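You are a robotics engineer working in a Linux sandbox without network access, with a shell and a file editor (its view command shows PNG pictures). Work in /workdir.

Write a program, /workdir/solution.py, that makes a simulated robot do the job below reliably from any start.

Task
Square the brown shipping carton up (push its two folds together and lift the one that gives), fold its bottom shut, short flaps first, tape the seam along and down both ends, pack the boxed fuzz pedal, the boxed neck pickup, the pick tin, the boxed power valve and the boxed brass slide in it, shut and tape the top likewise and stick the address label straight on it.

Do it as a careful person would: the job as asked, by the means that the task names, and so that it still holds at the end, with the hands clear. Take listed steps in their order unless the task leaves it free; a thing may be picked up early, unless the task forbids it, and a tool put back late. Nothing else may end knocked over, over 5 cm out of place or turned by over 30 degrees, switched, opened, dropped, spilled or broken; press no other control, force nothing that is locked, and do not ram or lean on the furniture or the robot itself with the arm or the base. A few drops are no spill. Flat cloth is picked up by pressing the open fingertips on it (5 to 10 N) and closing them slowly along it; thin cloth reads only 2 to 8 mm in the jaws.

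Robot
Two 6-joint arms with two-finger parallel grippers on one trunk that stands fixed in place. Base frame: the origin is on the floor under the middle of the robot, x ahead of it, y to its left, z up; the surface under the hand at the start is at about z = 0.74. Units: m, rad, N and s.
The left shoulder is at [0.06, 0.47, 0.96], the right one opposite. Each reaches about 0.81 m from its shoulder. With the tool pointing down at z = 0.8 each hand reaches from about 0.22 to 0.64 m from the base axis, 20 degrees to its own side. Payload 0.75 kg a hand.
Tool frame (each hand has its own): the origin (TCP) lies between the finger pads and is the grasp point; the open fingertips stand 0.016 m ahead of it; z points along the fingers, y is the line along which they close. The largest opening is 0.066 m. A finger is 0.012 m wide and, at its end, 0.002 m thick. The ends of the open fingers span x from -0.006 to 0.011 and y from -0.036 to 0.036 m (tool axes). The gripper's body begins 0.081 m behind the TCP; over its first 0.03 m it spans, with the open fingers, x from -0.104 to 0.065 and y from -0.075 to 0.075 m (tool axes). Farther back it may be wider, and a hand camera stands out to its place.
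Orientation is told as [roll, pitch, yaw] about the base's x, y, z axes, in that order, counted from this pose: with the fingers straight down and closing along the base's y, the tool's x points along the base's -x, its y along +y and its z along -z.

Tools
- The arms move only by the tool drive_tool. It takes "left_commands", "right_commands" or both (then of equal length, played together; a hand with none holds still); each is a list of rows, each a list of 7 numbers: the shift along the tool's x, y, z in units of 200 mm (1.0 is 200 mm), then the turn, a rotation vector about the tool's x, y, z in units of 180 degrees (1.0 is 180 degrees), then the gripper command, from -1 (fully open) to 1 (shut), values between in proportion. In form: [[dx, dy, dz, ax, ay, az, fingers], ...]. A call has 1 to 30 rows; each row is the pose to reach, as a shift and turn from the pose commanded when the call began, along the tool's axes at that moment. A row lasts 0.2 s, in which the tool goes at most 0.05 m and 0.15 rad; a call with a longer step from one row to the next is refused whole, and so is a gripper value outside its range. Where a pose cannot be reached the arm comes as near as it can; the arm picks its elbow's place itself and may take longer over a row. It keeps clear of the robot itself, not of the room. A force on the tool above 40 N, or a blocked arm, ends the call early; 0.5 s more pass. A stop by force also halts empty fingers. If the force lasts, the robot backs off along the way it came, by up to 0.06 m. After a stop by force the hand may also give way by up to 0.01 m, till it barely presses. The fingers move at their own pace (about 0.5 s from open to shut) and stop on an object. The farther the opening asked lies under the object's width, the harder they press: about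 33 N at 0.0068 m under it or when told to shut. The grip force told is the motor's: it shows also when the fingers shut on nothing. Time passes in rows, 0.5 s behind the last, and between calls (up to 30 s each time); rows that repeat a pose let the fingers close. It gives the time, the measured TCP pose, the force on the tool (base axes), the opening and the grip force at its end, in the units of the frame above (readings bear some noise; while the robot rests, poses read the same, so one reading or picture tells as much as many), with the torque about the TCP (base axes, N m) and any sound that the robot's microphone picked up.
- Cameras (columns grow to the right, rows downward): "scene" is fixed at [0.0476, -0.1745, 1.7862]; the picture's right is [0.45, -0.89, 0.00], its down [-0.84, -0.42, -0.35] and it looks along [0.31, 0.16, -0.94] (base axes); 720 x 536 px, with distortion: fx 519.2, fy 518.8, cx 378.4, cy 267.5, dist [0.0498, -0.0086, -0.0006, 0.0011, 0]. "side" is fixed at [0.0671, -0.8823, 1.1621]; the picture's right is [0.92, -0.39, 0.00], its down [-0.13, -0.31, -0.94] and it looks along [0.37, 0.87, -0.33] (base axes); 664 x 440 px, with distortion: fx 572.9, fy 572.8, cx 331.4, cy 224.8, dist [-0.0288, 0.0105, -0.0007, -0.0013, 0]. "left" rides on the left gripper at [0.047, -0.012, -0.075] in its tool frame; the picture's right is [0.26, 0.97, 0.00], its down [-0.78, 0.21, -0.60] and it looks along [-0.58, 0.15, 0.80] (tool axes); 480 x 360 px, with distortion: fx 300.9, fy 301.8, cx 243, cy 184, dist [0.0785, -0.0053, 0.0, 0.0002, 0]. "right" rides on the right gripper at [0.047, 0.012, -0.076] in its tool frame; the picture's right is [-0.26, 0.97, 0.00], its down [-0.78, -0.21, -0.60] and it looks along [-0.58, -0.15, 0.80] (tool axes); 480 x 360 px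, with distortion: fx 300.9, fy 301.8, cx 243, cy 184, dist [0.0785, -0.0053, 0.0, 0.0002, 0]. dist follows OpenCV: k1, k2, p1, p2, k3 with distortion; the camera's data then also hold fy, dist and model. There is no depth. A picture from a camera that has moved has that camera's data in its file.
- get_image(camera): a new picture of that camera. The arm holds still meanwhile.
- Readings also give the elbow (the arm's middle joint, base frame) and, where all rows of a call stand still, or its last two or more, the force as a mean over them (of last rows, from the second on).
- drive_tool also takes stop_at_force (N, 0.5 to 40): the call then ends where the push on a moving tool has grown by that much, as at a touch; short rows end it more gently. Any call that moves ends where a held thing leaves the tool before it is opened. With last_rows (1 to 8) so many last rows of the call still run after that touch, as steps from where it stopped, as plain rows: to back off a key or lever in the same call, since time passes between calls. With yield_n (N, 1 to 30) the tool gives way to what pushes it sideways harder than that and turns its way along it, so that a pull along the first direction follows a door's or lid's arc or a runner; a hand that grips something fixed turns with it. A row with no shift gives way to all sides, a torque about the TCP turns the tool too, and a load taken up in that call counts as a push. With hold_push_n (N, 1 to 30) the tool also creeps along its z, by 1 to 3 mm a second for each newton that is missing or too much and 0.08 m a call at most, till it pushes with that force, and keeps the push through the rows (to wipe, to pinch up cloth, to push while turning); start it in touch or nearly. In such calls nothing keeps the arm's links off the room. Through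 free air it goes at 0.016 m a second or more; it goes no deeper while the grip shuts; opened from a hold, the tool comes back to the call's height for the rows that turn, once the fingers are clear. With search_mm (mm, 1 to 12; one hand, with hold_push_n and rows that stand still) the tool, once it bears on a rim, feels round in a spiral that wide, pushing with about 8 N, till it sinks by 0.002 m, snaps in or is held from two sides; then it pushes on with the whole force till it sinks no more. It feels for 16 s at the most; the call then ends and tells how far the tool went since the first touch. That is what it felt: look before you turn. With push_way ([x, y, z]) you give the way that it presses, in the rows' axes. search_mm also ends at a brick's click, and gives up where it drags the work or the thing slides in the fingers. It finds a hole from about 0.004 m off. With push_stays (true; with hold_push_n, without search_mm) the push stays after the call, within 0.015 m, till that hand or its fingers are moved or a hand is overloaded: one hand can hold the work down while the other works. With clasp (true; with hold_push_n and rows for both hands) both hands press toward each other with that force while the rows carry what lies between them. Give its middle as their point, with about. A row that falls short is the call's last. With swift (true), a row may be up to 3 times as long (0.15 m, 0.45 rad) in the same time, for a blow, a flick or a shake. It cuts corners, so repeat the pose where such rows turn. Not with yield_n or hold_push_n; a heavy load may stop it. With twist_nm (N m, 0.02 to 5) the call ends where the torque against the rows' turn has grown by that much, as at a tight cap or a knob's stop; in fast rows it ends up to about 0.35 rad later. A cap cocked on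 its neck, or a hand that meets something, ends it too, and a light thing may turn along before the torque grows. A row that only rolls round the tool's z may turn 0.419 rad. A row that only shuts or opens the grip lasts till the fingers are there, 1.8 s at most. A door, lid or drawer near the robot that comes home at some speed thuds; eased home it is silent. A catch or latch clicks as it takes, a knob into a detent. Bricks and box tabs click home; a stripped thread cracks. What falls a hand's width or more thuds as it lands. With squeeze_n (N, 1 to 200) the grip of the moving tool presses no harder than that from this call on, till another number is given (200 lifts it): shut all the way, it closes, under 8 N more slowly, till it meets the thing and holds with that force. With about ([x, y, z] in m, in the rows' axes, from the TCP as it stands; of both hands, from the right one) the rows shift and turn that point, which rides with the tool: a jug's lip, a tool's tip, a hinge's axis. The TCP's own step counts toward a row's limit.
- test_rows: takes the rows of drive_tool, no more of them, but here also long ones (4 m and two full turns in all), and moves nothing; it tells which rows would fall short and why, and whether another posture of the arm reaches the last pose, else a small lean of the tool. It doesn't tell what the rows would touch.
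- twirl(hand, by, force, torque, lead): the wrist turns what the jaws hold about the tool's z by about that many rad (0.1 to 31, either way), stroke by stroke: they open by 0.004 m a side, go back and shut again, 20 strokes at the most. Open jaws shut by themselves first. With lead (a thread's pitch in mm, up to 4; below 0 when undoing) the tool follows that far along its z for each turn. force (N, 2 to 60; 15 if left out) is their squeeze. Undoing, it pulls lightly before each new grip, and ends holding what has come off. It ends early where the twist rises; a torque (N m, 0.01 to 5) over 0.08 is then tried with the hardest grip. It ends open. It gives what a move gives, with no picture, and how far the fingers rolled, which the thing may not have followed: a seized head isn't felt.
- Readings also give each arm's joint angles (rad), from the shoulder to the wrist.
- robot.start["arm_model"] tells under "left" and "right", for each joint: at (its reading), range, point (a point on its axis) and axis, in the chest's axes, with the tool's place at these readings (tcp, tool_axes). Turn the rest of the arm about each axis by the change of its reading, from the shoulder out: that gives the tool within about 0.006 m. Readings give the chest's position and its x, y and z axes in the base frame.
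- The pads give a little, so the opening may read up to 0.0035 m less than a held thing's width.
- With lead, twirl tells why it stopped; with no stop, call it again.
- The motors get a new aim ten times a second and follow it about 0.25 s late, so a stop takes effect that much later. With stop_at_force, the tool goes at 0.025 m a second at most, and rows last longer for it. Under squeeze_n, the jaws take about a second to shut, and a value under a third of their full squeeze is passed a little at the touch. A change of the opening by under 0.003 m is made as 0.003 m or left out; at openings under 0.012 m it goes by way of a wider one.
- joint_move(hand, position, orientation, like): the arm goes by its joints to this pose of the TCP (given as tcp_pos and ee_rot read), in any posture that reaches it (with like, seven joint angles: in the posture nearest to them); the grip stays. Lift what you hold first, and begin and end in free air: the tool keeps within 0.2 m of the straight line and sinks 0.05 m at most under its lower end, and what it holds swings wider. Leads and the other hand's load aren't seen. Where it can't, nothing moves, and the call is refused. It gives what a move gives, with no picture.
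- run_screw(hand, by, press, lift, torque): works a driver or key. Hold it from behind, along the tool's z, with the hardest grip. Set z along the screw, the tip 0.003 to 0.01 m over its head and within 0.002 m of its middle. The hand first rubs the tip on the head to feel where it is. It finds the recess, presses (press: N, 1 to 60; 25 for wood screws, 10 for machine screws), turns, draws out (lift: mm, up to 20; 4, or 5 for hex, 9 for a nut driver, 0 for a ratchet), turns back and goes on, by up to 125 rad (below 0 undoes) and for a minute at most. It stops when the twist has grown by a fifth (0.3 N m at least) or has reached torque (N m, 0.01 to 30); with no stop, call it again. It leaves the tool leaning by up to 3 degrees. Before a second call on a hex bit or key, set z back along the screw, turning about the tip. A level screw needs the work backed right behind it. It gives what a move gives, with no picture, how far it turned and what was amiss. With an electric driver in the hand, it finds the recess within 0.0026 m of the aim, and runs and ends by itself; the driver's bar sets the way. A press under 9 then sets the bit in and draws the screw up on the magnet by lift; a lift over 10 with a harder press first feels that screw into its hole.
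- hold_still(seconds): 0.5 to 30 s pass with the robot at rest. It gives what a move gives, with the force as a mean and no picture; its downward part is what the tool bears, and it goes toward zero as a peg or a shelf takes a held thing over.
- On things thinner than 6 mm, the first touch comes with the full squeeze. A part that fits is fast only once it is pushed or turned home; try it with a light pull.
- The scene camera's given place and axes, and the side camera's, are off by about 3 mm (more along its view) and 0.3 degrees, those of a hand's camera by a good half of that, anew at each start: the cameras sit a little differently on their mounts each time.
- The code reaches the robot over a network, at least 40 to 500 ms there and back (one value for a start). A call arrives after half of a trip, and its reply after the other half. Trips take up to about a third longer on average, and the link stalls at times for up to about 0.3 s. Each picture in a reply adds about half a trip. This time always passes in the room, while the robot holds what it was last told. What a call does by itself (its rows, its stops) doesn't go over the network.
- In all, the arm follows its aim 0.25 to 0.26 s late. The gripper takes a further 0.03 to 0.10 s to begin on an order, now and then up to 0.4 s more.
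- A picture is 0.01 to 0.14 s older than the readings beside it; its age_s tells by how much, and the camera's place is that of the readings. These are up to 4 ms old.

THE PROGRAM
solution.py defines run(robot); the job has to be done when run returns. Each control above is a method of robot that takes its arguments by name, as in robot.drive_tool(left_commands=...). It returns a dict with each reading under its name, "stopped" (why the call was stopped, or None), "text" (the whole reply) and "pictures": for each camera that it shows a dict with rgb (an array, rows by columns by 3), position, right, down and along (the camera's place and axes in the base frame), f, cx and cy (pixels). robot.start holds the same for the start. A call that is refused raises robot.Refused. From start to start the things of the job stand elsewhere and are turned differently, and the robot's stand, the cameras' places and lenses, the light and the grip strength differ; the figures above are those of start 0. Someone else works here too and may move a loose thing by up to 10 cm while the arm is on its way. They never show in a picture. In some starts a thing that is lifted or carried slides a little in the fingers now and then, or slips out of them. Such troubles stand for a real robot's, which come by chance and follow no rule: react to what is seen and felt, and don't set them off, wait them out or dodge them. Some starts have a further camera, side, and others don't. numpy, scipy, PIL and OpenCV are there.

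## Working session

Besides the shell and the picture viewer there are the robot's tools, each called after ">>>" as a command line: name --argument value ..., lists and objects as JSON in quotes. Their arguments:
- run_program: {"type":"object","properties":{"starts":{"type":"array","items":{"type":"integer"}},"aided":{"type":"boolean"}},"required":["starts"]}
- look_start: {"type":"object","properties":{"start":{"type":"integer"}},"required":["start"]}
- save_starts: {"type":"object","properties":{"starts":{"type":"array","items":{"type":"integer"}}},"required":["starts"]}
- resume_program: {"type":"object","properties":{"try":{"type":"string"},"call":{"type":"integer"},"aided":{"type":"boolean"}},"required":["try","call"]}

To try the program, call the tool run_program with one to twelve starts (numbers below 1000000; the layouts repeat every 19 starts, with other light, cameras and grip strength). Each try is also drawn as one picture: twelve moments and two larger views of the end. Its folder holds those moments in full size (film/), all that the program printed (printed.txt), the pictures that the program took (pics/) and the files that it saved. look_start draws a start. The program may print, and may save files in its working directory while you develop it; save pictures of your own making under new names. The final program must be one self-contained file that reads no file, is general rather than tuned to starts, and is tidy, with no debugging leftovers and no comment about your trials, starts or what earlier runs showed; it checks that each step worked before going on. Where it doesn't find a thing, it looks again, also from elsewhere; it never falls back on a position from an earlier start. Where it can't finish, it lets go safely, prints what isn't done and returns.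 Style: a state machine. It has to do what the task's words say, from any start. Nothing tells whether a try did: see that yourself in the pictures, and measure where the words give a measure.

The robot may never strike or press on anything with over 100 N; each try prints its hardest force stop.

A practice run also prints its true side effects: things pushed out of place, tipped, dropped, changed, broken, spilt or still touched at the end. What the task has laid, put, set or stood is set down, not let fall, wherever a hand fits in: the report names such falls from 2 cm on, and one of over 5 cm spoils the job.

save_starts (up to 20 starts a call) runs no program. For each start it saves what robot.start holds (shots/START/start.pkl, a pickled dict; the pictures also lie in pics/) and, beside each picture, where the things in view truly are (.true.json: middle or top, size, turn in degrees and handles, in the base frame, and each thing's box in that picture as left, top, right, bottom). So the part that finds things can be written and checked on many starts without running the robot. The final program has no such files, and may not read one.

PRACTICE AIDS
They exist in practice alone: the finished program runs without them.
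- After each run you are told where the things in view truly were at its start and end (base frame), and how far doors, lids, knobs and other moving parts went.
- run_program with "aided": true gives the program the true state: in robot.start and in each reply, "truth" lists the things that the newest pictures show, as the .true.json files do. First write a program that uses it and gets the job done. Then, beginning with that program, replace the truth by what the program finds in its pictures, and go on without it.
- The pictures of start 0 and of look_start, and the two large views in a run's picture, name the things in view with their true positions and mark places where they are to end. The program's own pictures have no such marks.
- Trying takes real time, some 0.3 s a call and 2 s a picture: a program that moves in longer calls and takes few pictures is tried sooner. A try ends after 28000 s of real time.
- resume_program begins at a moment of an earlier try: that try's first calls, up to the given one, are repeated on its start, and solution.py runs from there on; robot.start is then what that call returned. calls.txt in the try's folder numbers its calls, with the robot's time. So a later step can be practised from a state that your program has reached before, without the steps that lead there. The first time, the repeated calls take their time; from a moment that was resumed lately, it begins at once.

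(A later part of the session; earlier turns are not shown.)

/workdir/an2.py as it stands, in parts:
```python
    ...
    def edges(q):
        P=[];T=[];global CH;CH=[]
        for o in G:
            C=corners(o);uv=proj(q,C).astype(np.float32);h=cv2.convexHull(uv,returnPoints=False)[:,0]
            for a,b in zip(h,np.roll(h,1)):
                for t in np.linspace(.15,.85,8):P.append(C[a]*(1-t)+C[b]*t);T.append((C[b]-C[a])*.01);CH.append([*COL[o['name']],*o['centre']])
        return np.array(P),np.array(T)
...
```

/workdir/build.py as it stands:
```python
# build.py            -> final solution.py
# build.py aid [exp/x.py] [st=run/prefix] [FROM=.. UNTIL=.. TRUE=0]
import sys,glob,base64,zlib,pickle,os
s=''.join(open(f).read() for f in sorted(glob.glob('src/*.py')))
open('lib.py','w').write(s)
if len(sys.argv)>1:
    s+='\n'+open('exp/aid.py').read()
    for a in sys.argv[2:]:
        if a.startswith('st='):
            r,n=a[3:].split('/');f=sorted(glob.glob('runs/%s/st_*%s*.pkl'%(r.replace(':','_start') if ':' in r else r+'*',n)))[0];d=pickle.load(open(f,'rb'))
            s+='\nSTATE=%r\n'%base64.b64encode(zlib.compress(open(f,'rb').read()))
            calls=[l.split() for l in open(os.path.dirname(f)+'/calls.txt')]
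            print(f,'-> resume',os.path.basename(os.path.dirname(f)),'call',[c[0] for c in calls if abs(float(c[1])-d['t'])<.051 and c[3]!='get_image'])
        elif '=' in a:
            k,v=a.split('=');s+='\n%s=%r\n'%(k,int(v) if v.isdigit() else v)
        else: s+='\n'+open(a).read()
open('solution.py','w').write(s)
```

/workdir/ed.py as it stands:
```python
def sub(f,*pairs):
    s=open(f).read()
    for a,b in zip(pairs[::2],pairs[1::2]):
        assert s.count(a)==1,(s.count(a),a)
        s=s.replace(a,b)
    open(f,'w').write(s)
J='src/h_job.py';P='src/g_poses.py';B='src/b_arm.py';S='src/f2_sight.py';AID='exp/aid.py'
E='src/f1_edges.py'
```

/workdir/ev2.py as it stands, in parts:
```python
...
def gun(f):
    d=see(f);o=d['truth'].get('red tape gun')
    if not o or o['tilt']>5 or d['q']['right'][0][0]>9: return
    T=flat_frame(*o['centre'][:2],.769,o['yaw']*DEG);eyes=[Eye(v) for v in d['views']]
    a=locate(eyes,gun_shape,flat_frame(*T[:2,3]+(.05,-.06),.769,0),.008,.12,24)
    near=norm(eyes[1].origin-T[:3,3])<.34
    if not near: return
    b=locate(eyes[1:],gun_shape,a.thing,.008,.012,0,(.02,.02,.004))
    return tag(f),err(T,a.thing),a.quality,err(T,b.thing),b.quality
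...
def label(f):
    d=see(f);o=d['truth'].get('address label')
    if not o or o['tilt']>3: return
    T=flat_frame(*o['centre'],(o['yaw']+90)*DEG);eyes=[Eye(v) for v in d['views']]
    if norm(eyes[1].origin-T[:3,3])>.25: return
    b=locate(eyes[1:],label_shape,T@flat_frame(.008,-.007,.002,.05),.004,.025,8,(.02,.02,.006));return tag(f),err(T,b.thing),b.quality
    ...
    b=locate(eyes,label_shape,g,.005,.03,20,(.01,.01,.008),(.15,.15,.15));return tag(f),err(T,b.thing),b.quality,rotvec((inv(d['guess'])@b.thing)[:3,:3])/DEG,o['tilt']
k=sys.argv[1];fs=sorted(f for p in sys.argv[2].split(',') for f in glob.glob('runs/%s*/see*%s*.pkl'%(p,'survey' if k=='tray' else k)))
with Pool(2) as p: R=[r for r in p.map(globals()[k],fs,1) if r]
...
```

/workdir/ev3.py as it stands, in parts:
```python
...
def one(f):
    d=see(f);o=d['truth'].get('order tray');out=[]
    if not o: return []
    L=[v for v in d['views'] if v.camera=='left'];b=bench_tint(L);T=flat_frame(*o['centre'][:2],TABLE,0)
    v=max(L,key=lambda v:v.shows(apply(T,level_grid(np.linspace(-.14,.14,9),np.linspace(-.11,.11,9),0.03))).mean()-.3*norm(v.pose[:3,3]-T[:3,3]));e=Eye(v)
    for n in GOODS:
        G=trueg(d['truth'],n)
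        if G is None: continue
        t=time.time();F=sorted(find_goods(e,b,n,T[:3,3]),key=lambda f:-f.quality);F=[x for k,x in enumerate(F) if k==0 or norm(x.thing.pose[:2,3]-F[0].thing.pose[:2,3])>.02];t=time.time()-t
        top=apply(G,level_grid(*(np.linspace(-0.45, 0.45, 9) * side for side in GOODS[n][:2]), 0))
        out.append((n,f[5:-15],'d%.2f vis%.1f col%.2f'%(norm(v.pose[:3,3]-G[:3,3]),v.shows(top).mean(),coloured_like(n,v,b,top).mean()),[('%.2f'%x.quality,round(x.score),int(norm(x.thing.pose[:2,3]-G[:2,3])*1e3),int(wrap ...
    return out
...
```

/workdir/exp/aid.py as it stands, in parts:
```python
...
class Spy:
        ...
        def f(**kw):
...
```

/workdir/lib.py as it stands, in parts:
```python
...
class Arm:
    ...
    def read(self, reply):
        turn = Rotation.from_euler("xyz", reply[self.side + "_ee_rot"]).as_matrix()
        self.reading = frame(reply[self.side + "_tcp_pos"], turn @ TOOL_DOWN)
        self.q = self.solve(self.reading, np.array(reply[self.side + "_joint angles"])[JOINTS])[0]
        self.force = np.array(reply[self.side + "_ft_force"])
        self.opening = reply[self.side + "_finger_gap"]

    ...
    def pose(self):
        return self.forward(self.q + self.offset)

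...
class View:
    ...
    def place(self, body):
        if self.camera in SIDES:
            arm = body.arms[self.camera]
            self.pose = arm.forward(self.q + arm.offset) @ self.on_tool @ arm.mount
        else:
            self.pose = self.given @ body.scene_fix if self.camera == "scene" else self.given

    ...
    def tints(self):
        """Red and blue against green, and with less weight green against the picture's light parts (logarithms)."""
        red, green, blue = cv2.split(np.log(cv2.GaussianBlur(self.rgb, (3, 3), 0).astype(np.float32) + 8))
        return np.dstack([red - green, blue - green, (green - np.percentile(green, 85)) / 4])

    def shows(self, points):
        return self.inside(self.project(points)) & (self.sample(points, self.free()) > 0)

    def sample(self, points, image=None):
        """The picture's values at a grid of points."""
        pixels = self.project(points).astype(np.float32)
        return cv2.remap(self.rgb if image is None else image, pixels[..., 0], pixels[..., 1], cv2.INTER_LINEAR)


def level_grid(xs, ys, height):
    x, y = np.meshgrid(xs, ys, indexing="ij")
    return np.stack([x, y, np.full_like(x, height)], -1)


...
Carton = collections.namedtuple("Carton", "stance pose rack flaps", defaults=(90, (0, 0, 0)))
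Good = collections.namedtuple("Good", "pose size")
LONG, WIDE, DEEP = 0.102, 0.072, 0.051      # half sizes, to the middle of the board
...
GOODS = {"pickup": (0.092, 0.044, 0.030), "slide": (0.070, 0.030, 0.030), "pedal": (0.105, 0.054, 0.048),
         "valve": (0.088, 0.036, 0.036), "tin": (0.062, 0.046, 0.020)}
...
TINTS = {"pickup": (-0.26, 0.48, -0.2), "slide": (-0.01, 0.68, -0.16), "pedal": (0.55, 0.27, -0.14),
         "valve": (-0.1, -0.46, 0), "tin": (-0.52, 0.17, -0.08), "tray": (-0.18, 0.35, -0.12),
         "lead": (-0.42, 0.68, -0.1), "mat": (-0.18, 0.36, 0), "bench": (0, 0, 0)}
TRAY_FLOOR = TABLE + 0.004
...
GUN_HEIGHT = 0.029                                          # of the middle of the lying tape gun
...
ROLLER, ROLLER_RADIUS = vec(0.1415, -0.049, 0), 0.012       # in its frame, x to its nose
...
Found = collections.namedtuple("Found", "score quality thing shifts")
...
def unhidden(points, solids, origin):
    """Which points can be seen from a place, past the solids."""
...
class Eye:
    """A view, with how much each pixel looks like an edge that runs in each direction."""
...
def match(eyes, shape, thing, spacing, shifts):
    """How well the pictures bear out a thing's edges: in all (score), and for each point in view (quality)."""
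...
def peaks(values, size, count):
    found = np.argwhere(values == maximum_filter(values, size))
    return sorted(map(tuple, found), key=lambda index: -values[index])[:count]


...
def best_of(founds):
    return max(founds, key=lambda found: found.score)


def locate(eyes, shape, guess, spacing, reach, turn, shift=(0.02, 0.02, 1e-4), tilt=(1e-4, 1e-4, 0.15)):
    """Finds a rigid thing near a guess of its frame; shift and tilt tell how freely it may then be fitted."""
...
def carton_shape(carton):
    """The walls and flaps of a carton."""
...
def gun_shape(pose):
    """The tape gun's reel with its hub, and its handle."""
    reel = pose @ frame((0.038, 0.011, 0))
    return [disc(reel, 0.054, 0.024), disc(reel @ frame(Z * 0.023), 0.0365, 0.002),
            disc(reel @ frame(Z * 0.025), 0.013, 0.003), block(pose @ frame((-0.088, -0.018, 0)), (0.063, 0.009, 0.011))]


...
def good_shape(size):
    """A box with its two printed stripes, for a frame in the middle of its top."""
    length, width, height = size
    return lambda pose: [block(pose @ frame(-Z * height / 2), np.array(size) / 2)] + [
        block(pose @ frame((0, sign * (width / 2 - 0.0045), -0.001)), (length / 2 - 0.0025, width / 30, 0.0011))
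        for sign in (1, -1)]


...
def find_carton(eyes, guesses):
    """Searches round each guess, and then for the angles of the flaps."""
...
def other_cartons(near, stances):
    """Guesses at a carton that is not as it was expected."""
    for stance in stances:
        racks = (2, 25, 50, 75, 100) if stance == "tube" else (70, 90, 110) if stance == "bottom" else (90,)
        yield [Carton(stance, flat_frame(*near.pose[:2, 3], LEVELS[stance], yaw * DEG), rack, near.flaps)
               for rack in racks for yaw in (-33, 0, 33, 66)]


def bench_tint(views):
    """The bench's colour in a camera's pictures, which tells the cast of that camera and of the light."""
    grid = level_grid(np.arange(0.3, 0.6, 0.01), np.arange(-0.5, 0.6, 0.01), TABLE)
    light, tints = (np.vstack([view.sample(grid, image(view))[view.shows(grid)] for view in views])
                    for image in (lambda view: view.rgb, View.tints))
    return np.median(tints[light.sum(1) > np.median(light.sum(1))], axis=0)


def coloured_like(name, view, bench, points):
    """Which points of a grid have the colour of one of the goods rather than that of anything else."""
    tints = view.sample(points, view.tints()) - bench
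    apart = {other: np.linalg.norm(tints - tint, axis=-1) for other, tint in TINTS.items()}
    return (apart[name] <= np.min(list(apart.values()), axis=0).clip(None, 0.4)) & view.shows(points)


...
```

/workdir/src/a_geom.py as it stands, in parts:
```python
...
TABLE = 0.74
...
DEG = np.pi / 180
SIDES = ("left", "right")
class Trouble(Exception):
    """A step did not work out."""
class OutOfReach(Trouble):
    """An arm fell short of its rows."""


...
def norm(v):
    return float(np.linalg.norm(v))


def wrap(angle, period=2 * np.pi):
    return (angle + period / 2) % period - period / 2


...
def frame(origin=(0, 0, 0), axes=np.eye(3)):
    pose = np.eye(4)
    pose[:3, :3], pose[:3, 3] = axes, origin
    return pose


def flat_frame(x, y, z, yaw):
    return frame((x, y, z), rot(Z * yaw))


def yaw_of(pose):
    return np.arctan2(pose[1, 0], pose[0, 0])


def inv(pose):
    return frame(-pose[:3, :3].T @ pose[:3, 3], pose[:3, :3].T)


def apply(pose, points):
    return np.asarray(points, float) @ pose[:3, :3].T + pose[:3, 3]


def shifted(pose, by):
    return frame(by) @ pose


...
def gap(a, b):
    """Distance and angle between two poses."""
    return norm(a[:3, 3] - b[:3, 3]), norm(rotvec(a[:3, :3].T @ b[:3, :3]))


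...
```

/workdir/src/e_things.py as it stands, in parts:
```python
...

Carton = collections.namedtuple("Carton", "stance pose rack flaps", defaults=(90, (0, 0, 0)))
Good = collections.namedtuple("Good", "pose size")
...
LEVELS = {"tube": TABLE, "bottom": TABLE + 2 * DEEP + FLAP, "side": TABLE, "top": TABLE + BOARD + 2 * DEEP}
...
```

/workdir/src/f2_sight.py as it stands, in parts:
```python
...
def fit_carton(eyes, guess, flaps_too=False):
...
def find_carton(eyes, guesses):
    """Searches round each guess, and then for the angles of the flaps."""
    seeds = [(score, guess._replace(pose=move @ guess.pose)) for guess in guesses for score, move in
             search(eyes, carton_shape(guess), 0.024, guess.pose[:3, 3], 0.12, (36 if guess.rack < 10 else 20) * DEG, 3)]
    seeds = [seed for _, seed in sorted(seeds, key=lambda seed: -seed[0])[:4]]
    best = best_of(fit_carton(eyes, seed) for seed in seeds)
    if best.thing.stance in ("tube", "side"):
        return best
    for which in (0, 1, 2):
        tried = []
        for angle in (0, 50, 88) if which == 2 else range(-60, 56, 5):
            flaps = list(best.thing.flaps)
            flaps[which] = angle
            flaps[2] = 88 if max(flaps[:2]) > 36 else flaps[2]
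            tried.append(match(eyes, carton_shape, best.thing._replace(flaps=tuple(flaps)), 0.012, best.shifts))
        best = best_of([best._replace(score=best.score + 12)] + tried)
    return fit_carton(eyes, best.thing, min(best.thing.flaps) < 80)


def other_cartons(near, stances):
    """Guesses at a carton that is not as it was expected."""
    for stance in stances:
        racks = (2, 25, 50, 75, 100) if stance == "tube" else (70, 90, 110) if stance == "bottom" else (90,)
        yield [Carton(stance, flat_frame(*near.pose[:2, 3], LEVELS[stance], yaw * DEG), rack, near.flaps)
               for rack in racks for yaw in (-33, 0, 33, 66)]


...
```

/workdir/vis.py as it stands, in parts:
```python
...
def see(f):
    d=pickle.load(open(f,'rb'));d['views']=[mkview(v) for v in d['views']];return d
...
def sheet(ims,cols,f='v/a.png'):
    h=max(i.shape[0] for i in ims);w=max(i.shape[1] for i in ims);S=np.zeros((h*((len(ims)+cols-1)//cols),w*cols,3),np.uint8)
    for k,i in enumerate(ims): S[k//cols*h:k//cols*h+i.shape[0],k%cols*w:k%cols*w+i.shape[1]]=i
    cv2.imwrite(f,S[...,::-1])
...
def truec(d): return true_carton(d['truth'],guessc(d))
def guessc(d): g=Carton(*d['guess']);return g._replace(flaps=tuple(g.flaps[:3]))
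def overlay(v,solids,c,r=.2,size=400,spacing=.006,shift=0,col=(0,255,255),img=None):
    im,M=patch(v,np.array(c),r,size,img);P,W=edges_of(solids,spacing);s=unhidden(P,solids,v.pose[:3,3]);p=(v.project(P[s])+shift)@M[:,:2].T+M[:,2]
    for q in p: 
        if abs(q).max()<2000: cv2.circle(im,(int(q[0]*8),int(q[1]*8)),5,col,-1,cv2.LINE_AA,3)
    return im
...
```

```bash
cd /workdir; python3 - <<'E'
from ed import *
sub('src/a_geom.py','''    """An arm fell short of its rows."""
''','''    """An arm cannot get to a pose."""


class Unseen(Trouble):
    """A thing was not found in the pictures."""
''')
s=open(S).read()
s=s[:s.index('def coloured_like')]
s+='''def colours_at(view, bench, points):
    """For each point of a grid, the name of the thing whose colour it has."""
    apart = np.linalg.norm((view.sample(points, view.tints()) - bench)[..., None, :] - list(TINTS.values()), axis=-1)
    return np.where(view.shows(points) & (apart.min(-1) < 0.4), np.array(list(TINTS))[apart.argmin(-1)], "")


def find_goods(eye, bench, name, middle):
    """Places where one of the goods may lie, on either of its long faces: by its colour, and then by its edges."""
    length, width, height = GOODS[name]
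    grid = level_grid(*(np.arange(-0.16, 0.16, 0.004) + at for at in middle[:2]), TRAY_FLOOR + height)
    likeness = cv2.GaussianBlur((colours_at(eye.view, bench, grid) == name).astype(float), (0, 0), width / 0.01)
    spots = [grid[spot] for spot in peaks(likeness, 9, 6) if likeness[spot] > 0.05]
    for spot, size in itertools.product(spots, (GOODS[name], (length, height, width))):
        found = locate([eye], good_shape(size), frame((*spot[:2], TRAY_FLOOR + size[2])), 0.005, 0.045, 90,
                       (0.02, 0.02, 0.004))
        top = apply(found.thing, level_grid(*(np.linspace(-0.45, 0.45, 9) * side for side in size[:2]), 0))
        colours = colours_at(eye.view, bench, top)
        if (colours == name).mean() >= max(0.07, *((colours == other).mean() for other in GOODS)):
            quality = found.quality - 0.04 * (size != GOODS[name])
            yield Found(quality, quality, Good(found.thing, size), found.shifts)


def sure(name, least, *founds):
    """The best of some finds, if the pictures bear it out well enough."""
    if not founds or best_of(founds).quality < least:
        raise Unseen(f"the {name} is not to be seen")
    return best_of(founds).thing


class Sight:
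    """Finds the things of the job in fresh pictures."""

    def __init__(self, body):
        self.body, self.bench, self.eyes = body, None, []

    def look(self, *cameras):
        self.eyes = [Eye(self.body.look(camera)) for camera in cameras]
        return self.eyes

    def station(self, views):
        """The tray on the left and the tape gun to the right of the carton, in the pictures of a look round."""
        def eyes_on(pose):
            around = apply(pose, level_grid(*[np.linspace(-0.2, 0.2, 9)] * 2, 0))
            return [Eye(view) for view in views[:1] + sorted(views[1:], key=lambda view: view.shows(around).sum())[-3:]]

        self.bench = bench_tint([view for view in views if view.camera == "left"])
        guess = frame((0.41, 0.32, TABLE))
        tray = sure("tray", 0.38, locate(eyes_on(guess), tray_shape, guess, 0.012, 0.16, 8))
        guess = shifted(tray, (0, -0.57, GUN_HEIGHT))
        return tray, sure("tape gun", 0.33, locate(eyes_on(guess), gun_shape, guess, 0.008, 0.12, 24))

    def carton(self, expected, stances):
        founds = [find_carton(self.look("scene", *SIDES), [expected])]
        if founds[0].quality < 0.42:
            founds += [find_carton(self.eyes, guesses) for guesses in other_cartons(expected, stances)]
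        return sure("carton", 0.33, *founds)

    def check_unmoved(self, carton):
        """Makes sure that the carton is still where it was seen."""
        def shape(pose):
            return carton_shape(carton._replace(pose=pose))

        eyes = self.look("scene")
        here, best = (locate(eyes, shape, carton.pose, 0.012, *room) for room in ((0, 0), (0.12, 20)))
        distance, angle = gap(best.thing, carton.pose)
        if best.quality > max(0.28, here.quality + 0.12) or best.quality > 0.36 and (distance > 0.02 or angle > 9 * DEG):
            raise Trouble("the carton has been moved")

    def tape_on(self, carton):
        """Whether the last pictures show tape along the seam and over its left end."""
        seam = [(0, y, 0.003) for y in np.linspace(-0.09, 0.09, 10)] + [(0, LONG + 0.003, z) for z in (-0.012, -0.03)]
        points = apply(carton.pose, np.array(seam)[:, None] + np.outer((-0.055, -0.008, 0.008, 0.055), X))
        orange = np.full(len(seam), np.nan)
        for eye in self.eyes:
            seen = eye.view.shows(points).all(1) & unhidden(points[:, 1], carton_shape(carton), eye.origin)
            contrast = eye.view.sample(points, eye.view.tints()) @ (1, -1, 0) @ (-0.5, 0.5, 0.5, -0.5)
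            orange[seen] = np.fmax(orange, contrast)[seen]
        return (orange < 0.12).sum() < 2

    def gun(self, guess):
        rough = sure("tape gun", 0.33, locate(self.look("scene", "right"), gun_shape, guess, 0.008, 0.12, 24))
        return sure("tape gun", 0.38, locate(self.eyes[1:], gun_shape, rough, 0.008, 0.012, 0, (0.02, 0.02, 0.004)))

    def roller(self, stand, gun):
        """How much farther to the side of the seam the roller hangs than the gun's supposed pose tells."""
        eyes = self.look("left")
        shut = locate(eyes, lambda pose: carton_shape(Carton("top", pose, 90, (90, 90, 90))), stand, 0.006, 0.014, 0,
                      (0.008, 0.004, 0.002), (1e-4, 1e-4, 0.03))
        nose = locate(eyes, nose_shape, gun, 0.004, 0.026, 0, (0.005, 0.005, 0.012), (0.03, 0.03, 0.03))
        seam = apply(shut.thing, -Y * 0.09) - apply(stand, -Y * 0.09)
        return (apply(nose.thing, ROLLER) - apply(gun, ROLLER) - seam) @ stand[:3, 0] if nose.quality > 0.28 else 0.0

    def good(self, name, middle):
        return sure(name, 0.4, *find_goods(self.look("left")[0], self.bench, name, middle))

    def good_close_by(self, name, good):
        found = locate(self.look("left"), good_shape(good.size), good.pose, 0.005, 0.025, 12, (0.02, 0.02, 0.004))
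        return good._replace(pose=sure(name, 0.38, found))

    def good_inside(self, name, stand):
        """Whether the colour of one of the goods shows in the open carton."""
        inside = apply(stand, level_grid(np.arange(-0.06, 0.06, 0.003), np.arange(-0.09, 0.09, 0.003), -0.05))
        return (colours_at(self.body.look("left"), self.bench, inside) == name).mean() > 0.015

    def label(self, guess, reach):
        found = locate(self.look("right"), label_shape, guess, 0.004, reach, 12, (0.02, 0.02, 0.006))
        return sure("label", 0.5, found)

    def held_label(self, guess):
        found = locate(self.look("scene", "left"), label_shape, guess, 0.005, 0.03, 20, (0.01, 0.01, 0.008), [0.15] * 3)
        return sure("label", 0.42, found)

    def label_on(self, place):
        """Whether the last pictures show the label straight at its place."""
        found = locate(self.eyes, label_shape, place, 0.005, 0.03, 25)
        return found.quality > 0.42 and gap(found.thing, place)[1] < 10 * DEG
'''
open(S,'w').write(s)
E
python3 build.py; cat > ev4.py <<'E'
# Sight class against recorded views
from vis import *
from multiprocessing import Pool
cv2.setNumThreads(1)
class FB:
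    def __init__(s,d): s.V={v.camera:v for v in d['views']}
    def look(s,c): return s.V[c]
Q=[]
_l=lib.locate
def loc(*a,**k): r=_l(*a,**k);Q.append(round(r.quality,2));return r
lib.locate=loc
def err(T,F,per=2*np.pi): m=inv(T)@F;return np.r_[(F[:3,3]-T[:3,3])*1e3,wrap(yaw_of(m),per)/DEG].round().astype(int)
def survey(d):
    T=d['truth'];t,g=Sight(None).station(d['views']);o=T.get('order tray');G=T.get('red tape gun')
    return o and err(flat_frame(*o['centre'][:2],TABLE,0),t),G and err(flat_frame(*G['centre'],G['yaw']*DEG),g)
def carton(d):
    c=truec(d);S=Sight(FB(d))
    if min(guessc(d).flaps)<85 or c.stance not in('top','bottom') or abs(yaw_of(c.pose))<.7: return
    C=S.carton(guessc(d),[c.stance]);o=d['truth'].get('address label');pl=C.pose@flat_frame(-0.036, 0, 0.001, -90 * DEG)
    return C.stance,S.tape_on(C),S.label_on(pl),o and o['centre'][1]>-.2 and err(pl,flat_frame(*o['centre'],(o['yaw']+90)*DEG))
def one(f):
    Q.clear()
    try: r=globals()[sys.argv[1]](see(f))
    except Trouble as e: r=(str(e),)
    except KeyError: r=None
    return r and (f[5:-4].replace('_start',':').replace('see_',''),*r,list(Q))
fs=sorted(f for p in sys.argv[2].split(',') for f in glob.glob('runs/%s*/see*%s*.pkl'%(p,sys.argv[1])))
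with Pool(2) as p:
    for r in p.map(one,fs,1):
        if r: print(*r)
E
python3 ev4.py survey 090,078,073 | sed 's/np.float32//g;s/np.float64//g'; python3 ev4.py carton 090| sed 's/np.float32//g;s/np.float64//g'
```

```text
073:0/survey [ 2 -1  0 -1] [-2 -1  0 -1] [(0.6), (0.56)]
073:13/survey [0 1 0 1] [2 0 0 0] [(0.6), (0.54)]
073:16/survey [-3  1  0  0] [-5  0  0 -1] [(0.59), (0.56)]
073:2/survey [-2  1  0  0] [2 5 0 0] [(0.56), (0.56)]
073:4/survey [-5  0  0  0] [-5 -1  0 -1] [(0.6), (0.58)]
073:8/survey [-1  5  0  1] [4 4 0 0] [(0.58), (0.53)]
078:1/survey [-1  1  0  0] [ 0  0  0 -1] [(0.6), (0.53)]
078:13/survey [0 0 0 1] [2 0 0 0] [(0.6), (0.54)]
078:16/survey [-3  1  0  0] [-5  0  0  0] [(0.58), (0.57)]
078:17/survey [-2  0  0  0] [ 0  0  0 -1] [(0.59), (0.51)]
078:2/survey [-1  1  0  1] [2 5 0 0] [(0.56), (0.56)]
078:4/survey [-5  0  0  0] [-5 -2  0 -1] [(0.6), (0.57)]
078:5/survey [-1 -4  0 -1] [-8 -1  0 -1] [(0.57), (0.56)]
078:9/survey [5 3 0 0] [ 9 -7  0 10] [(0.59), (0.52)]
090:19/survey [ 5 -2  0 -1] [-3 -3  0  0] [(0.58), (0.53)]
090:22/survey [-3 -3  0  0] [-7 -3  0 -1] [(0.56), (0.55)]
090:26/survey [ 4 -5  0  0] [ -5   2   0 -11] [(0.58), (0.41)]
090:29/survey [-8  1  0  1] [0 1 0 0] [(0.57), (0.55)]
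090:31/survey [2 3 0 0] [ 3  1  0 -1] [(0.6), (0.59)]
090:33/survey [ 5 -2  0  0] [ 6  0  0 -1] [(0.56), (0.53)]
090:34/survey [-3 -3  0  0] [-2 -4  0  0] [(0.57), (0.59)]
090:37/survey [-8  2  0  0] [-6 -5  0  6] [(0.6), (0.44)]multiprocessing.pool.RemoteTraceback: 
"""
Traceback (most recent call last):
  File "/workdir/ev4.py", line 23, in one
    try: r=globals()[sys.argv[1]](see(f))
           ~~~~~~~~~~~~~~~~~~~~~~^^^^^^^^
  File "/workdir/ev4.py", line 19, in carton
    C=S.carton(guessc(d),[c.stance]);o=d['truth'].get('address label');pl=C.pose@flat_frame(-0.036, 0, 0.001, -90 * DEG)
  File "/workdir/lib.py", line 920, in carton
    founds = [find_carton(self.look("scene", *SIDES), [expected])]
              ~~~~~~~~~~~^^^^^^^^^^^^^^^^^^^^^^^^^^^^^^^^^^^^^^^^
  File "/workdir/lib.py", line 849, in find_carton
    return fit_carton(eyes, best.thing, min(best.thing.flaps) < 80)
  File "/workdir/lib.py", line 830, in fit_carton
    return fit(eyes, carton_shape, vary, [0.02, 0.02, 0.15, 10] + [15, 15] * flaps_too, 0.012)
                                                                  ~~~~~~~~~^~~~~~~~~~~
TypeError: can't multiply sequence by non-int of type 'numpy.bool'
"""

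The above exception was the direct cause of the following exception:

Traceback (most recent call last):
  File "/workdir/ev4.py", line 29, in <module>
    for r in p.map(one,fs,1):
             ~~~~~^^^^^^^^^^
TypeError: can't multiply sequence by non-int of type 'numpy.bool'
```

```bash
cd /workdir; python3 - <<'E'
from ed import *
sub(S,'''[0.02, 0.02, 0.15, 10] + [15, 15] * flaps_too, 0.012)''','''(0.02, 0.02, 0.15, 10, 15, 15)[:6 if flaps_too else 4], 0.012)''','rough, 0.008, 0.012, 0,','rough, 0.008, 0.012, 15,')
sub('ev4.py','def one(f):','''def gun(d):
    o=d['truth'].get('red tape gun')
    if not o or o['tilt']>5 or norm(d['views'][1].pose[:3,3]-o['centre'])>.34: return
    T=flat_frame(*o['centre'][:2],.769,o['yaw']*DEG);return err(T,Sight(FB(d)).gun(T@flat_frame(.02,-.03,0,.2))),
def one(f):''')
E
python3 build.py;python3 ev4.py carton 090| sed 's/np.float32//g;s/np.float64//g';  python3 ev4.py gun 090,078| sed 's/np.float32//g;s/np.float64//g' | paste - -
```

```text
090:19/04369_carton bottom True False False [(0.41)]
090:19/09943_carton top True False False [(0.37)]
090:19/10211_carton top True False False [(0.37)]
090:19/10463_carton top True False False [(0.37)]
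090:22/03679_carton bottom True False False [(0.31)]
090:22/08617_carton top True False False [(0.22)]
090:22/08857_carton top True False False [(0.22)]
090:22/09095_carton top True False False [(0.23)]
090:22/09339_carton top True False False [(0.24)]
090:26/04954_carton bottom True False False [(0.32)]
090:26/10788_carton top True False False [(0.3)]
090:26/11348_carton top True True [-2  7  0 -2] [(0.71)]
090:29/04092_carton bottom True False False [(0.32)]
090:29/09591_carton top True False False [(0.29)]
090:31/04731_carton bottom True False False [(0.33)]
090:33/03916_carton bottom True False False [(0.3)]
090:34/05440_carton bottom True False False [(0.3)]
090:34/11336_carton top True False False [(0.36)]
090:34/11972_carton top True True [ 0  4  0 -1] [(0.69)]
090:37/03862_carton bottom True False False [(0.37)]
078:16/00352_gun [-4 -7  0  8] [(0.4), (0.38)]	078:5/00252_gun [-8 -1 -1 -1] [(0.45), (0.62)]
090:19/00277_gun [ -8   4   2 -11] [(0.42), (0.47)]	090:19/08745_gun [-6 -4  3 -2] [(0.51), (0.51)]
090:26/09743_gun [-3 -5  1 -2] [(0.52), (0.52)]	090:29/08548_gun [-5 -1  2 -1] [(0.56), (0.54)]
090:34/09943_gun [-3 -4  0 -2] [(0.53), (0.55)]	
```

```bash
cd /workdir; export OMP_NUM_THREADS=1; python3 ev.py 090,078 2
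```

```text
078:13/01362 tube bottom 68 [0 0 0] err [-61 -11   5  14  -5  -3   0] q 0.18/0.55
090:19/09943 top top 92 [90 90 90] err [ -1  -3  -1   0  16 -38  -2] q 0.53/0.48
090:19/10463 top top 92 [90 90 90] err [ -2  -3  -1   0  16 -38  -2] q 0.52/0.47
090:22/03679 bottom bottom 87 [90 90 90] err [ -3   1  -1   0 -13 -90  -2] q 0.52/0.48
090:26/00910 tube tube 2 [0 0 0] err [ -1 -45   0  74   0   0   0] q 0.25/0.49
090:26/04954 bottom bottom 89 [90 90 90] err [ -2  -3  -1   1 -38  14  -2] q 0.47/0.44
090:29/09591 top top 92 [90 90 90] err [ -1   2   0   0  17 -35  -2] q 0.51/0.48
090:34/03973 bottom bottom 87 [90 90 90] err [ -2  -2  -1   0 -33 -35  -1] q 0.47/0.52
090:37/03862 bottom bottom 87 [90 90 90] err [  0   5  -1   0 -95 -34  -2] q 0.49/0.45
flat 18 / 19 mean [1.5 1.7 0.  0.  0.  0.  0. ] sd [3.9 2.2 0.5 0.2 0.  0.  0. ] q [0.43 0.47 0.51]
tube 8 / 9 mean [ 1.7  0.6 -0.3  0.2  0.   0.   0. ] sd [2.6 2.8 0.7 0.6 0.  0.  0. ] q [0.48 0.5  0.52]
bottom 42 / 46 mean [ 0.7 -0.3  0.1 -0.1  0.6  0.4  0. ] sd [3.2 3.1 0.5 0.7 0.7 0.4 0.7] q [0.42 0.47 0.56]
side 5 / 5 mean [-2.3 -0.8 -0.  -0.2  0.   0.   0. ] sd [3.3 2.7 0.7 0.2 0.  0.  0. ] q [0.46 0.47 0.52]
top 55 / 58 mean [ 0.1 -0.6 -0.1  0.1  0.6  0.6  0.1] sd [3.6 2.1 0.6 0.4 0.8 1.1 0.8] q [0.47 0.5  0.54]
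time 2.8 shift rms [0.7 1.  1.2]
```

```bash
cd /workdir; python3 - <<'E'
from ed import *
sub(S,'''    if best.thing.stance in ("tube", "side"):
        return best
''','''    if best.thing.stance in ("tube", "side") or best.thing.flaps == SHUT:
        return best
''','''def other_cartons(near, stances):
    """Guesses at a carton that is not as it was expected."""
    for stance in stances:''','''def other_cartons(near, possible):
    """For each stance that is possible, guesses at a carton that is not as it was expected."""
    for stance, flaps in possible.items():''','''rack, near.flaps)''','''rack, flaps)''','''def carton(self, expected, stances):''','''def carton(self, expected, possible):''','other_cartons(expected, stances)','other_cartons(expected, possible)','''Carton("top", pose, 90, (90, 90, 90))''','Carton("top", pose, 90, SHUT)','''    return fit_carton(eyes, best.thing, min(best.thing.flaps) < 80)''','''    return fit_carton(eyes, best.thing, flaps_too=True)''')
sub('src/e_things.py','''Carton = collections.namedtuple("Carton", "stance pose rack flaps", defaults=(90, (0, 0, 0)))''','''UPRIGHT, SPREAD, CREASED, SHUT = (0, 0, 0), (-35, -35, 0), (46, 48, 88), (90, 90, 90)
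Carton = collections.namedtuple("Carton", "stance pose rack flaps", defaults=(90, UPRIGHT))''')
sub('ev4.py','''C=S.carton(guessc(d),[c.stance])''','''C=S.carton(guessc(d),{c.stance:CREASED})''','''    if not o or o['tilt']>5 or norm(d['views'][1].pose[:3,3]-o['centre'])>.34: return
''','''    if not o or o['tilt']>5 or d['q']['right'][0][4]>0: return
''','''def one(f):''','''def odd(d):
    c=truec(d);g=guessc(d);S=Sight(FB(d));P={'tube':UPRIGHT,'bottom':UPRIGHT} if c.stance=='tube' or c.stance=='bottom' and c.flaps[0]<80 else {'bottom':SHUT,'side':UPRIGHT,'top':UPRIGHT}
    if os.environ.get('WRONG'): g=Carton({'tube':'bottom','bottom':'side','side':'top','top':'side'}[c.stance],g.pose);g=g._replace(pose=flat_frame(*g.pose[:2,3],LEVELS[g.stance],0));P[c.stance]=SHUT if c.flaps[0]>80 else CREASED if min(c.flaps)>36 else UPRIGHT
    t=time.time();C=S.carton(g,P);e=err(c.pose,C.pose)
    if c.stance!=C.stance or abs(e).max()>10 or abs(c.rack-C.rack)>4 or abs(np.subtract(c.flaps,C.flaps)[:2]).max()>10 or time.time()-t>6 and not os.environ.get('WRONG'): return c.stance,C.stance,e,round(c.rack),round(C.rack),np.round(c.flaps),np.round(C.flaps),round(time.time()-t)
def one(f):''','''%(p,sys.argv[1])))''','''%(p,sys.argv[1].replace('odd','carton'))))[::int(os.environ.get('STEP',1))]''')
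E
python3 build.py; export OMP_NUM_THREADS=1; python3 ev4.py gun 090,078,08 | sed 's/np.float32//g;s/np.float64//g' | paste - -; STEP=2 python3 ev4.py odd 090,078 | sed 's/\[np.*//'
```

```text
090:19/08745_gun [-6 -4  3 -2] [(0.51), (0.51)]	090:26/09743_gun [-3 -5  1 -2] [(0.52), (0.52)]
090:29/08548_gun [-5 -1  2 -1] [(0.56), (0.54)]	090:34/09943_gun [-3 -4  0 -2] [(0.53), (0.55)]
078:13/01362_carton tube tube [1 3 0 0] 68 67 [0 0 0] [0 0 0] 14 []
090:19/10463_carton top top [ 2 -3  0 -1] 92 92 [90. 90. 90.] [106.  52.  88.] 3 []
090:22/09095_carton top top [-3 -4  0 -1] 92 93 [90. 90. 90.] [75. 75. 90.] 3 []
090:26/00910_carton tube tube [ 2 -1  0  0] 2 3 [0 0 0] [0 0 0] 16 []
090:34/03973_carton bottom bottom [ 1 -3  0 -1] 87 87 [90. 90. 90.] [58. 56. 89.] 3 []
```

```bash
cd /workdir; cat > v/t.py <<'E'
from vis import *
ims=[]
for f in sorted(glob.glob('runs/0[789]*/see*gun.pkl')):
    d=see(f);o=d['truth'].get('red tape gun');v=d['views'][1]
    if int(f[-13:-8])<500: continue
    print(f[5:],o and (o['centre'],o['yaw'],o['tilt'],o.get('size')),(d['q']['right'][0]/DEG).round()[3:],o and round(norm(v.pose[:3,3]-o['centre']),2))
E
python3 v/t.py | tail -32
```

```text
073_start0/see_02664_gun.pkl None [  -1.   72. -153.] NoneTraceback (most recent call last):
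  File "/workdir/v/t.py", line 5, in <module>
    if int(f[-13:-8])<500: continue
       ~~~^^^^^^^^^^^
ValueError: invalid literal for int() with base 10: '5_hel'
```

```bash
cd /workdir; sed -i 's/see\*gun.pkl/see*_gun.pkl/; s/0\[789\]\*/090*/' v/t.py; python3 v/t.py | tail -32
```

```text
090_start19/see_03163_gun.pkl None [-158.  -69.   -4.] None
090_start19/see_08745_gun.pkl ([0.329, -0.241, 0.769], 7.0, 0, [0.307, 0.125, 0.058]) [-158.  -69.   -5.] 0.3
090_start22/see_02532_gun.pkl None [-158.  -80.    1.] None
090_start22/see_07501_gun.pkl None [-159.  -80.    1.] None
090_start26/see_03859_gun.pkl None [-159.  -80.   -9.] None
090_start26/see_09743_gun.pkl ([0.439, -0.289, 0.769], 5.0, 0, [0.307, 0.125, 0.058]) [-159.  -80.   -8.] 0.3
090_start29/see_02379_gun.pkl None [-158.  -78.    7.] None
090_start29/see_03021_gun.pkl None [-159.  -78.    7.] None
090_start29/see_08548_gun.pkl ([0.442, -0.201, 0.769], -1.0, 0, [0.307, 0.125, 0.058]) [-158.  -78.    7.] 0.3
090_start31/see_03269_gun.pkl None [-158.  -72.  -12.] None
090_start33/see_02728_gun.pkl None [-159.  -79.   -3.] None
090_start34/see_02758_gun.pkl None [-158.  -71.   -9.] None
090_start34/see_04145_gun.pkl None [-159.  -72.   -8.] None
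090_start34/see_09943_gun.pkl ([0.357, -0.281, 0.769], 3.0, 0, [0.307, 0.125, 0.058]) [-158.  -72.   -8.] 0.3
090_start37/see_02704_gun.pkl None [-159.  -78.    9.] None
```

```bash
cd /workdir; cat > v/t.py <<'E'
from vis import *
ims=[]
class FB:
    def __init__(s,d): s.V={v.camera:v for v in d['views']}
    def look(s,c): return s.V[c]
for r in sorted(glob.glob('runs/090*')+glob.glob('runs/078*')):
  o=None
  for f in sorted(glob.glob(r+'/see_0*.pkl')):
    if 'roller' in f: continue
    d=see(f);o=d['truth'].get('red tape gun') or o
    if not f.endswith('_gun.pkl') or d['q']['right'][0][4]>0 or not o: continue
    T=flat_frame(*o['centre'][:2],.769,o['yaw']*DEG);S=Sight(FB(d));G=S.gun(T@flat_frame(.01,-.02,0,.1));m=inv(T)@G
    print(f[5:-8],(m[:3,3]*1e3).round(),round(yaw_of(m)/DEG,1),'handle',((apply(m,(-.047,-.018,0))-(-.047,-.018,0))*1e3).round(),round(match(S.eyes[1:],gun_shape,G,.008,np.zeros((1,2))).quality,2))
    ims.append(overlay(d['views'][1],gun_shape(G),T[:3,3],.16,330))
sheet(ims[-8:],4)
E
python3 v/t.py
```

```text
078_start1/see_02578 [ 1. -0.  5.] -1.4 handle [1. 1. 5.] 0.54
078_start13/see_03339 [ 0. -0.  3.] -0.9 handle [0. 1. 3.] 0.54
078_start17/see_02619 [-1. -0. -2.] -1.3 handle [-1.  1. -2.] 0.53
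078_start2/see_03788 [ 1.  3. -0.] -1.4 handle [ 1.  4. -0.] 0.52
078_start4/see_02710 [-8. -2.  0.] -1.5 handle [-8. -1.  0.] 0.55
078_start5/see_02412 [-11.  -1.   1.] -2.5 handle [-12.   1.   1.] 0.5
078_start9/see_03325 [ 7. -1.  3.] -0.9 handle [7. 0. 3.] 0.55
090_start19/see_03163 [-7. -4.  3.] -1.9 handle [-7. -2.  3.] 0.52
090_start19/see_08745 [-7. -3.  3.] -1.9 handle [-7. -1.  3.] 0.51
090_start22/see_02532 [-8. -3. -1.] -2.0 handle [-9. -2. -1.] 0.53
090_start22/see_07501 [-8. -4. -1.] -1.8 handle [-8. -3. -1.] 0.53
090_start26/see_03859 [-4. -5.  1.] -2.2 handle [-5. -3.  1.] 0.51
090_start26/see_09743 [-4. -5.  1.] -1.9 handle [-4. -3.  1.] 0.52
090_start29/see_02379 [-3. -6.  1.] 6.2 handle [ -1. -11.   1.] 0.44
090_start29/see_03021 [-6.  1.  2.] 0.8 handle [-6.  1.  2.] 0.52
090_start29/see_08548 [-5. -1.  2.] -1.1 handle [-5. -0.  2.] 0.54
090_start31/see_03269 [3. 0. 4.] -0.5 handle [3. 1. 4.] 0.55
090_start33/see_02728 [ 4. -2.  1.] -1.4 handle [ 4. -1.  1.] 0.54
090_start34/see_02758 [-3. -4. -0.] -0.9 handle [-4. -3. -0.] 0.55
090_start34/see_04145 [-4. -4. -0.] -1.8 handle [-5. -2. -0.] 0.54
090_start34/see_09943 [-4. -4. -0.] -1.7 handle [-4. -2. -0.] 0.55
090_start37/see_02704 [-8.  1.  0.] -0.8 handle [-9.  2.  0.] 0.53
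```

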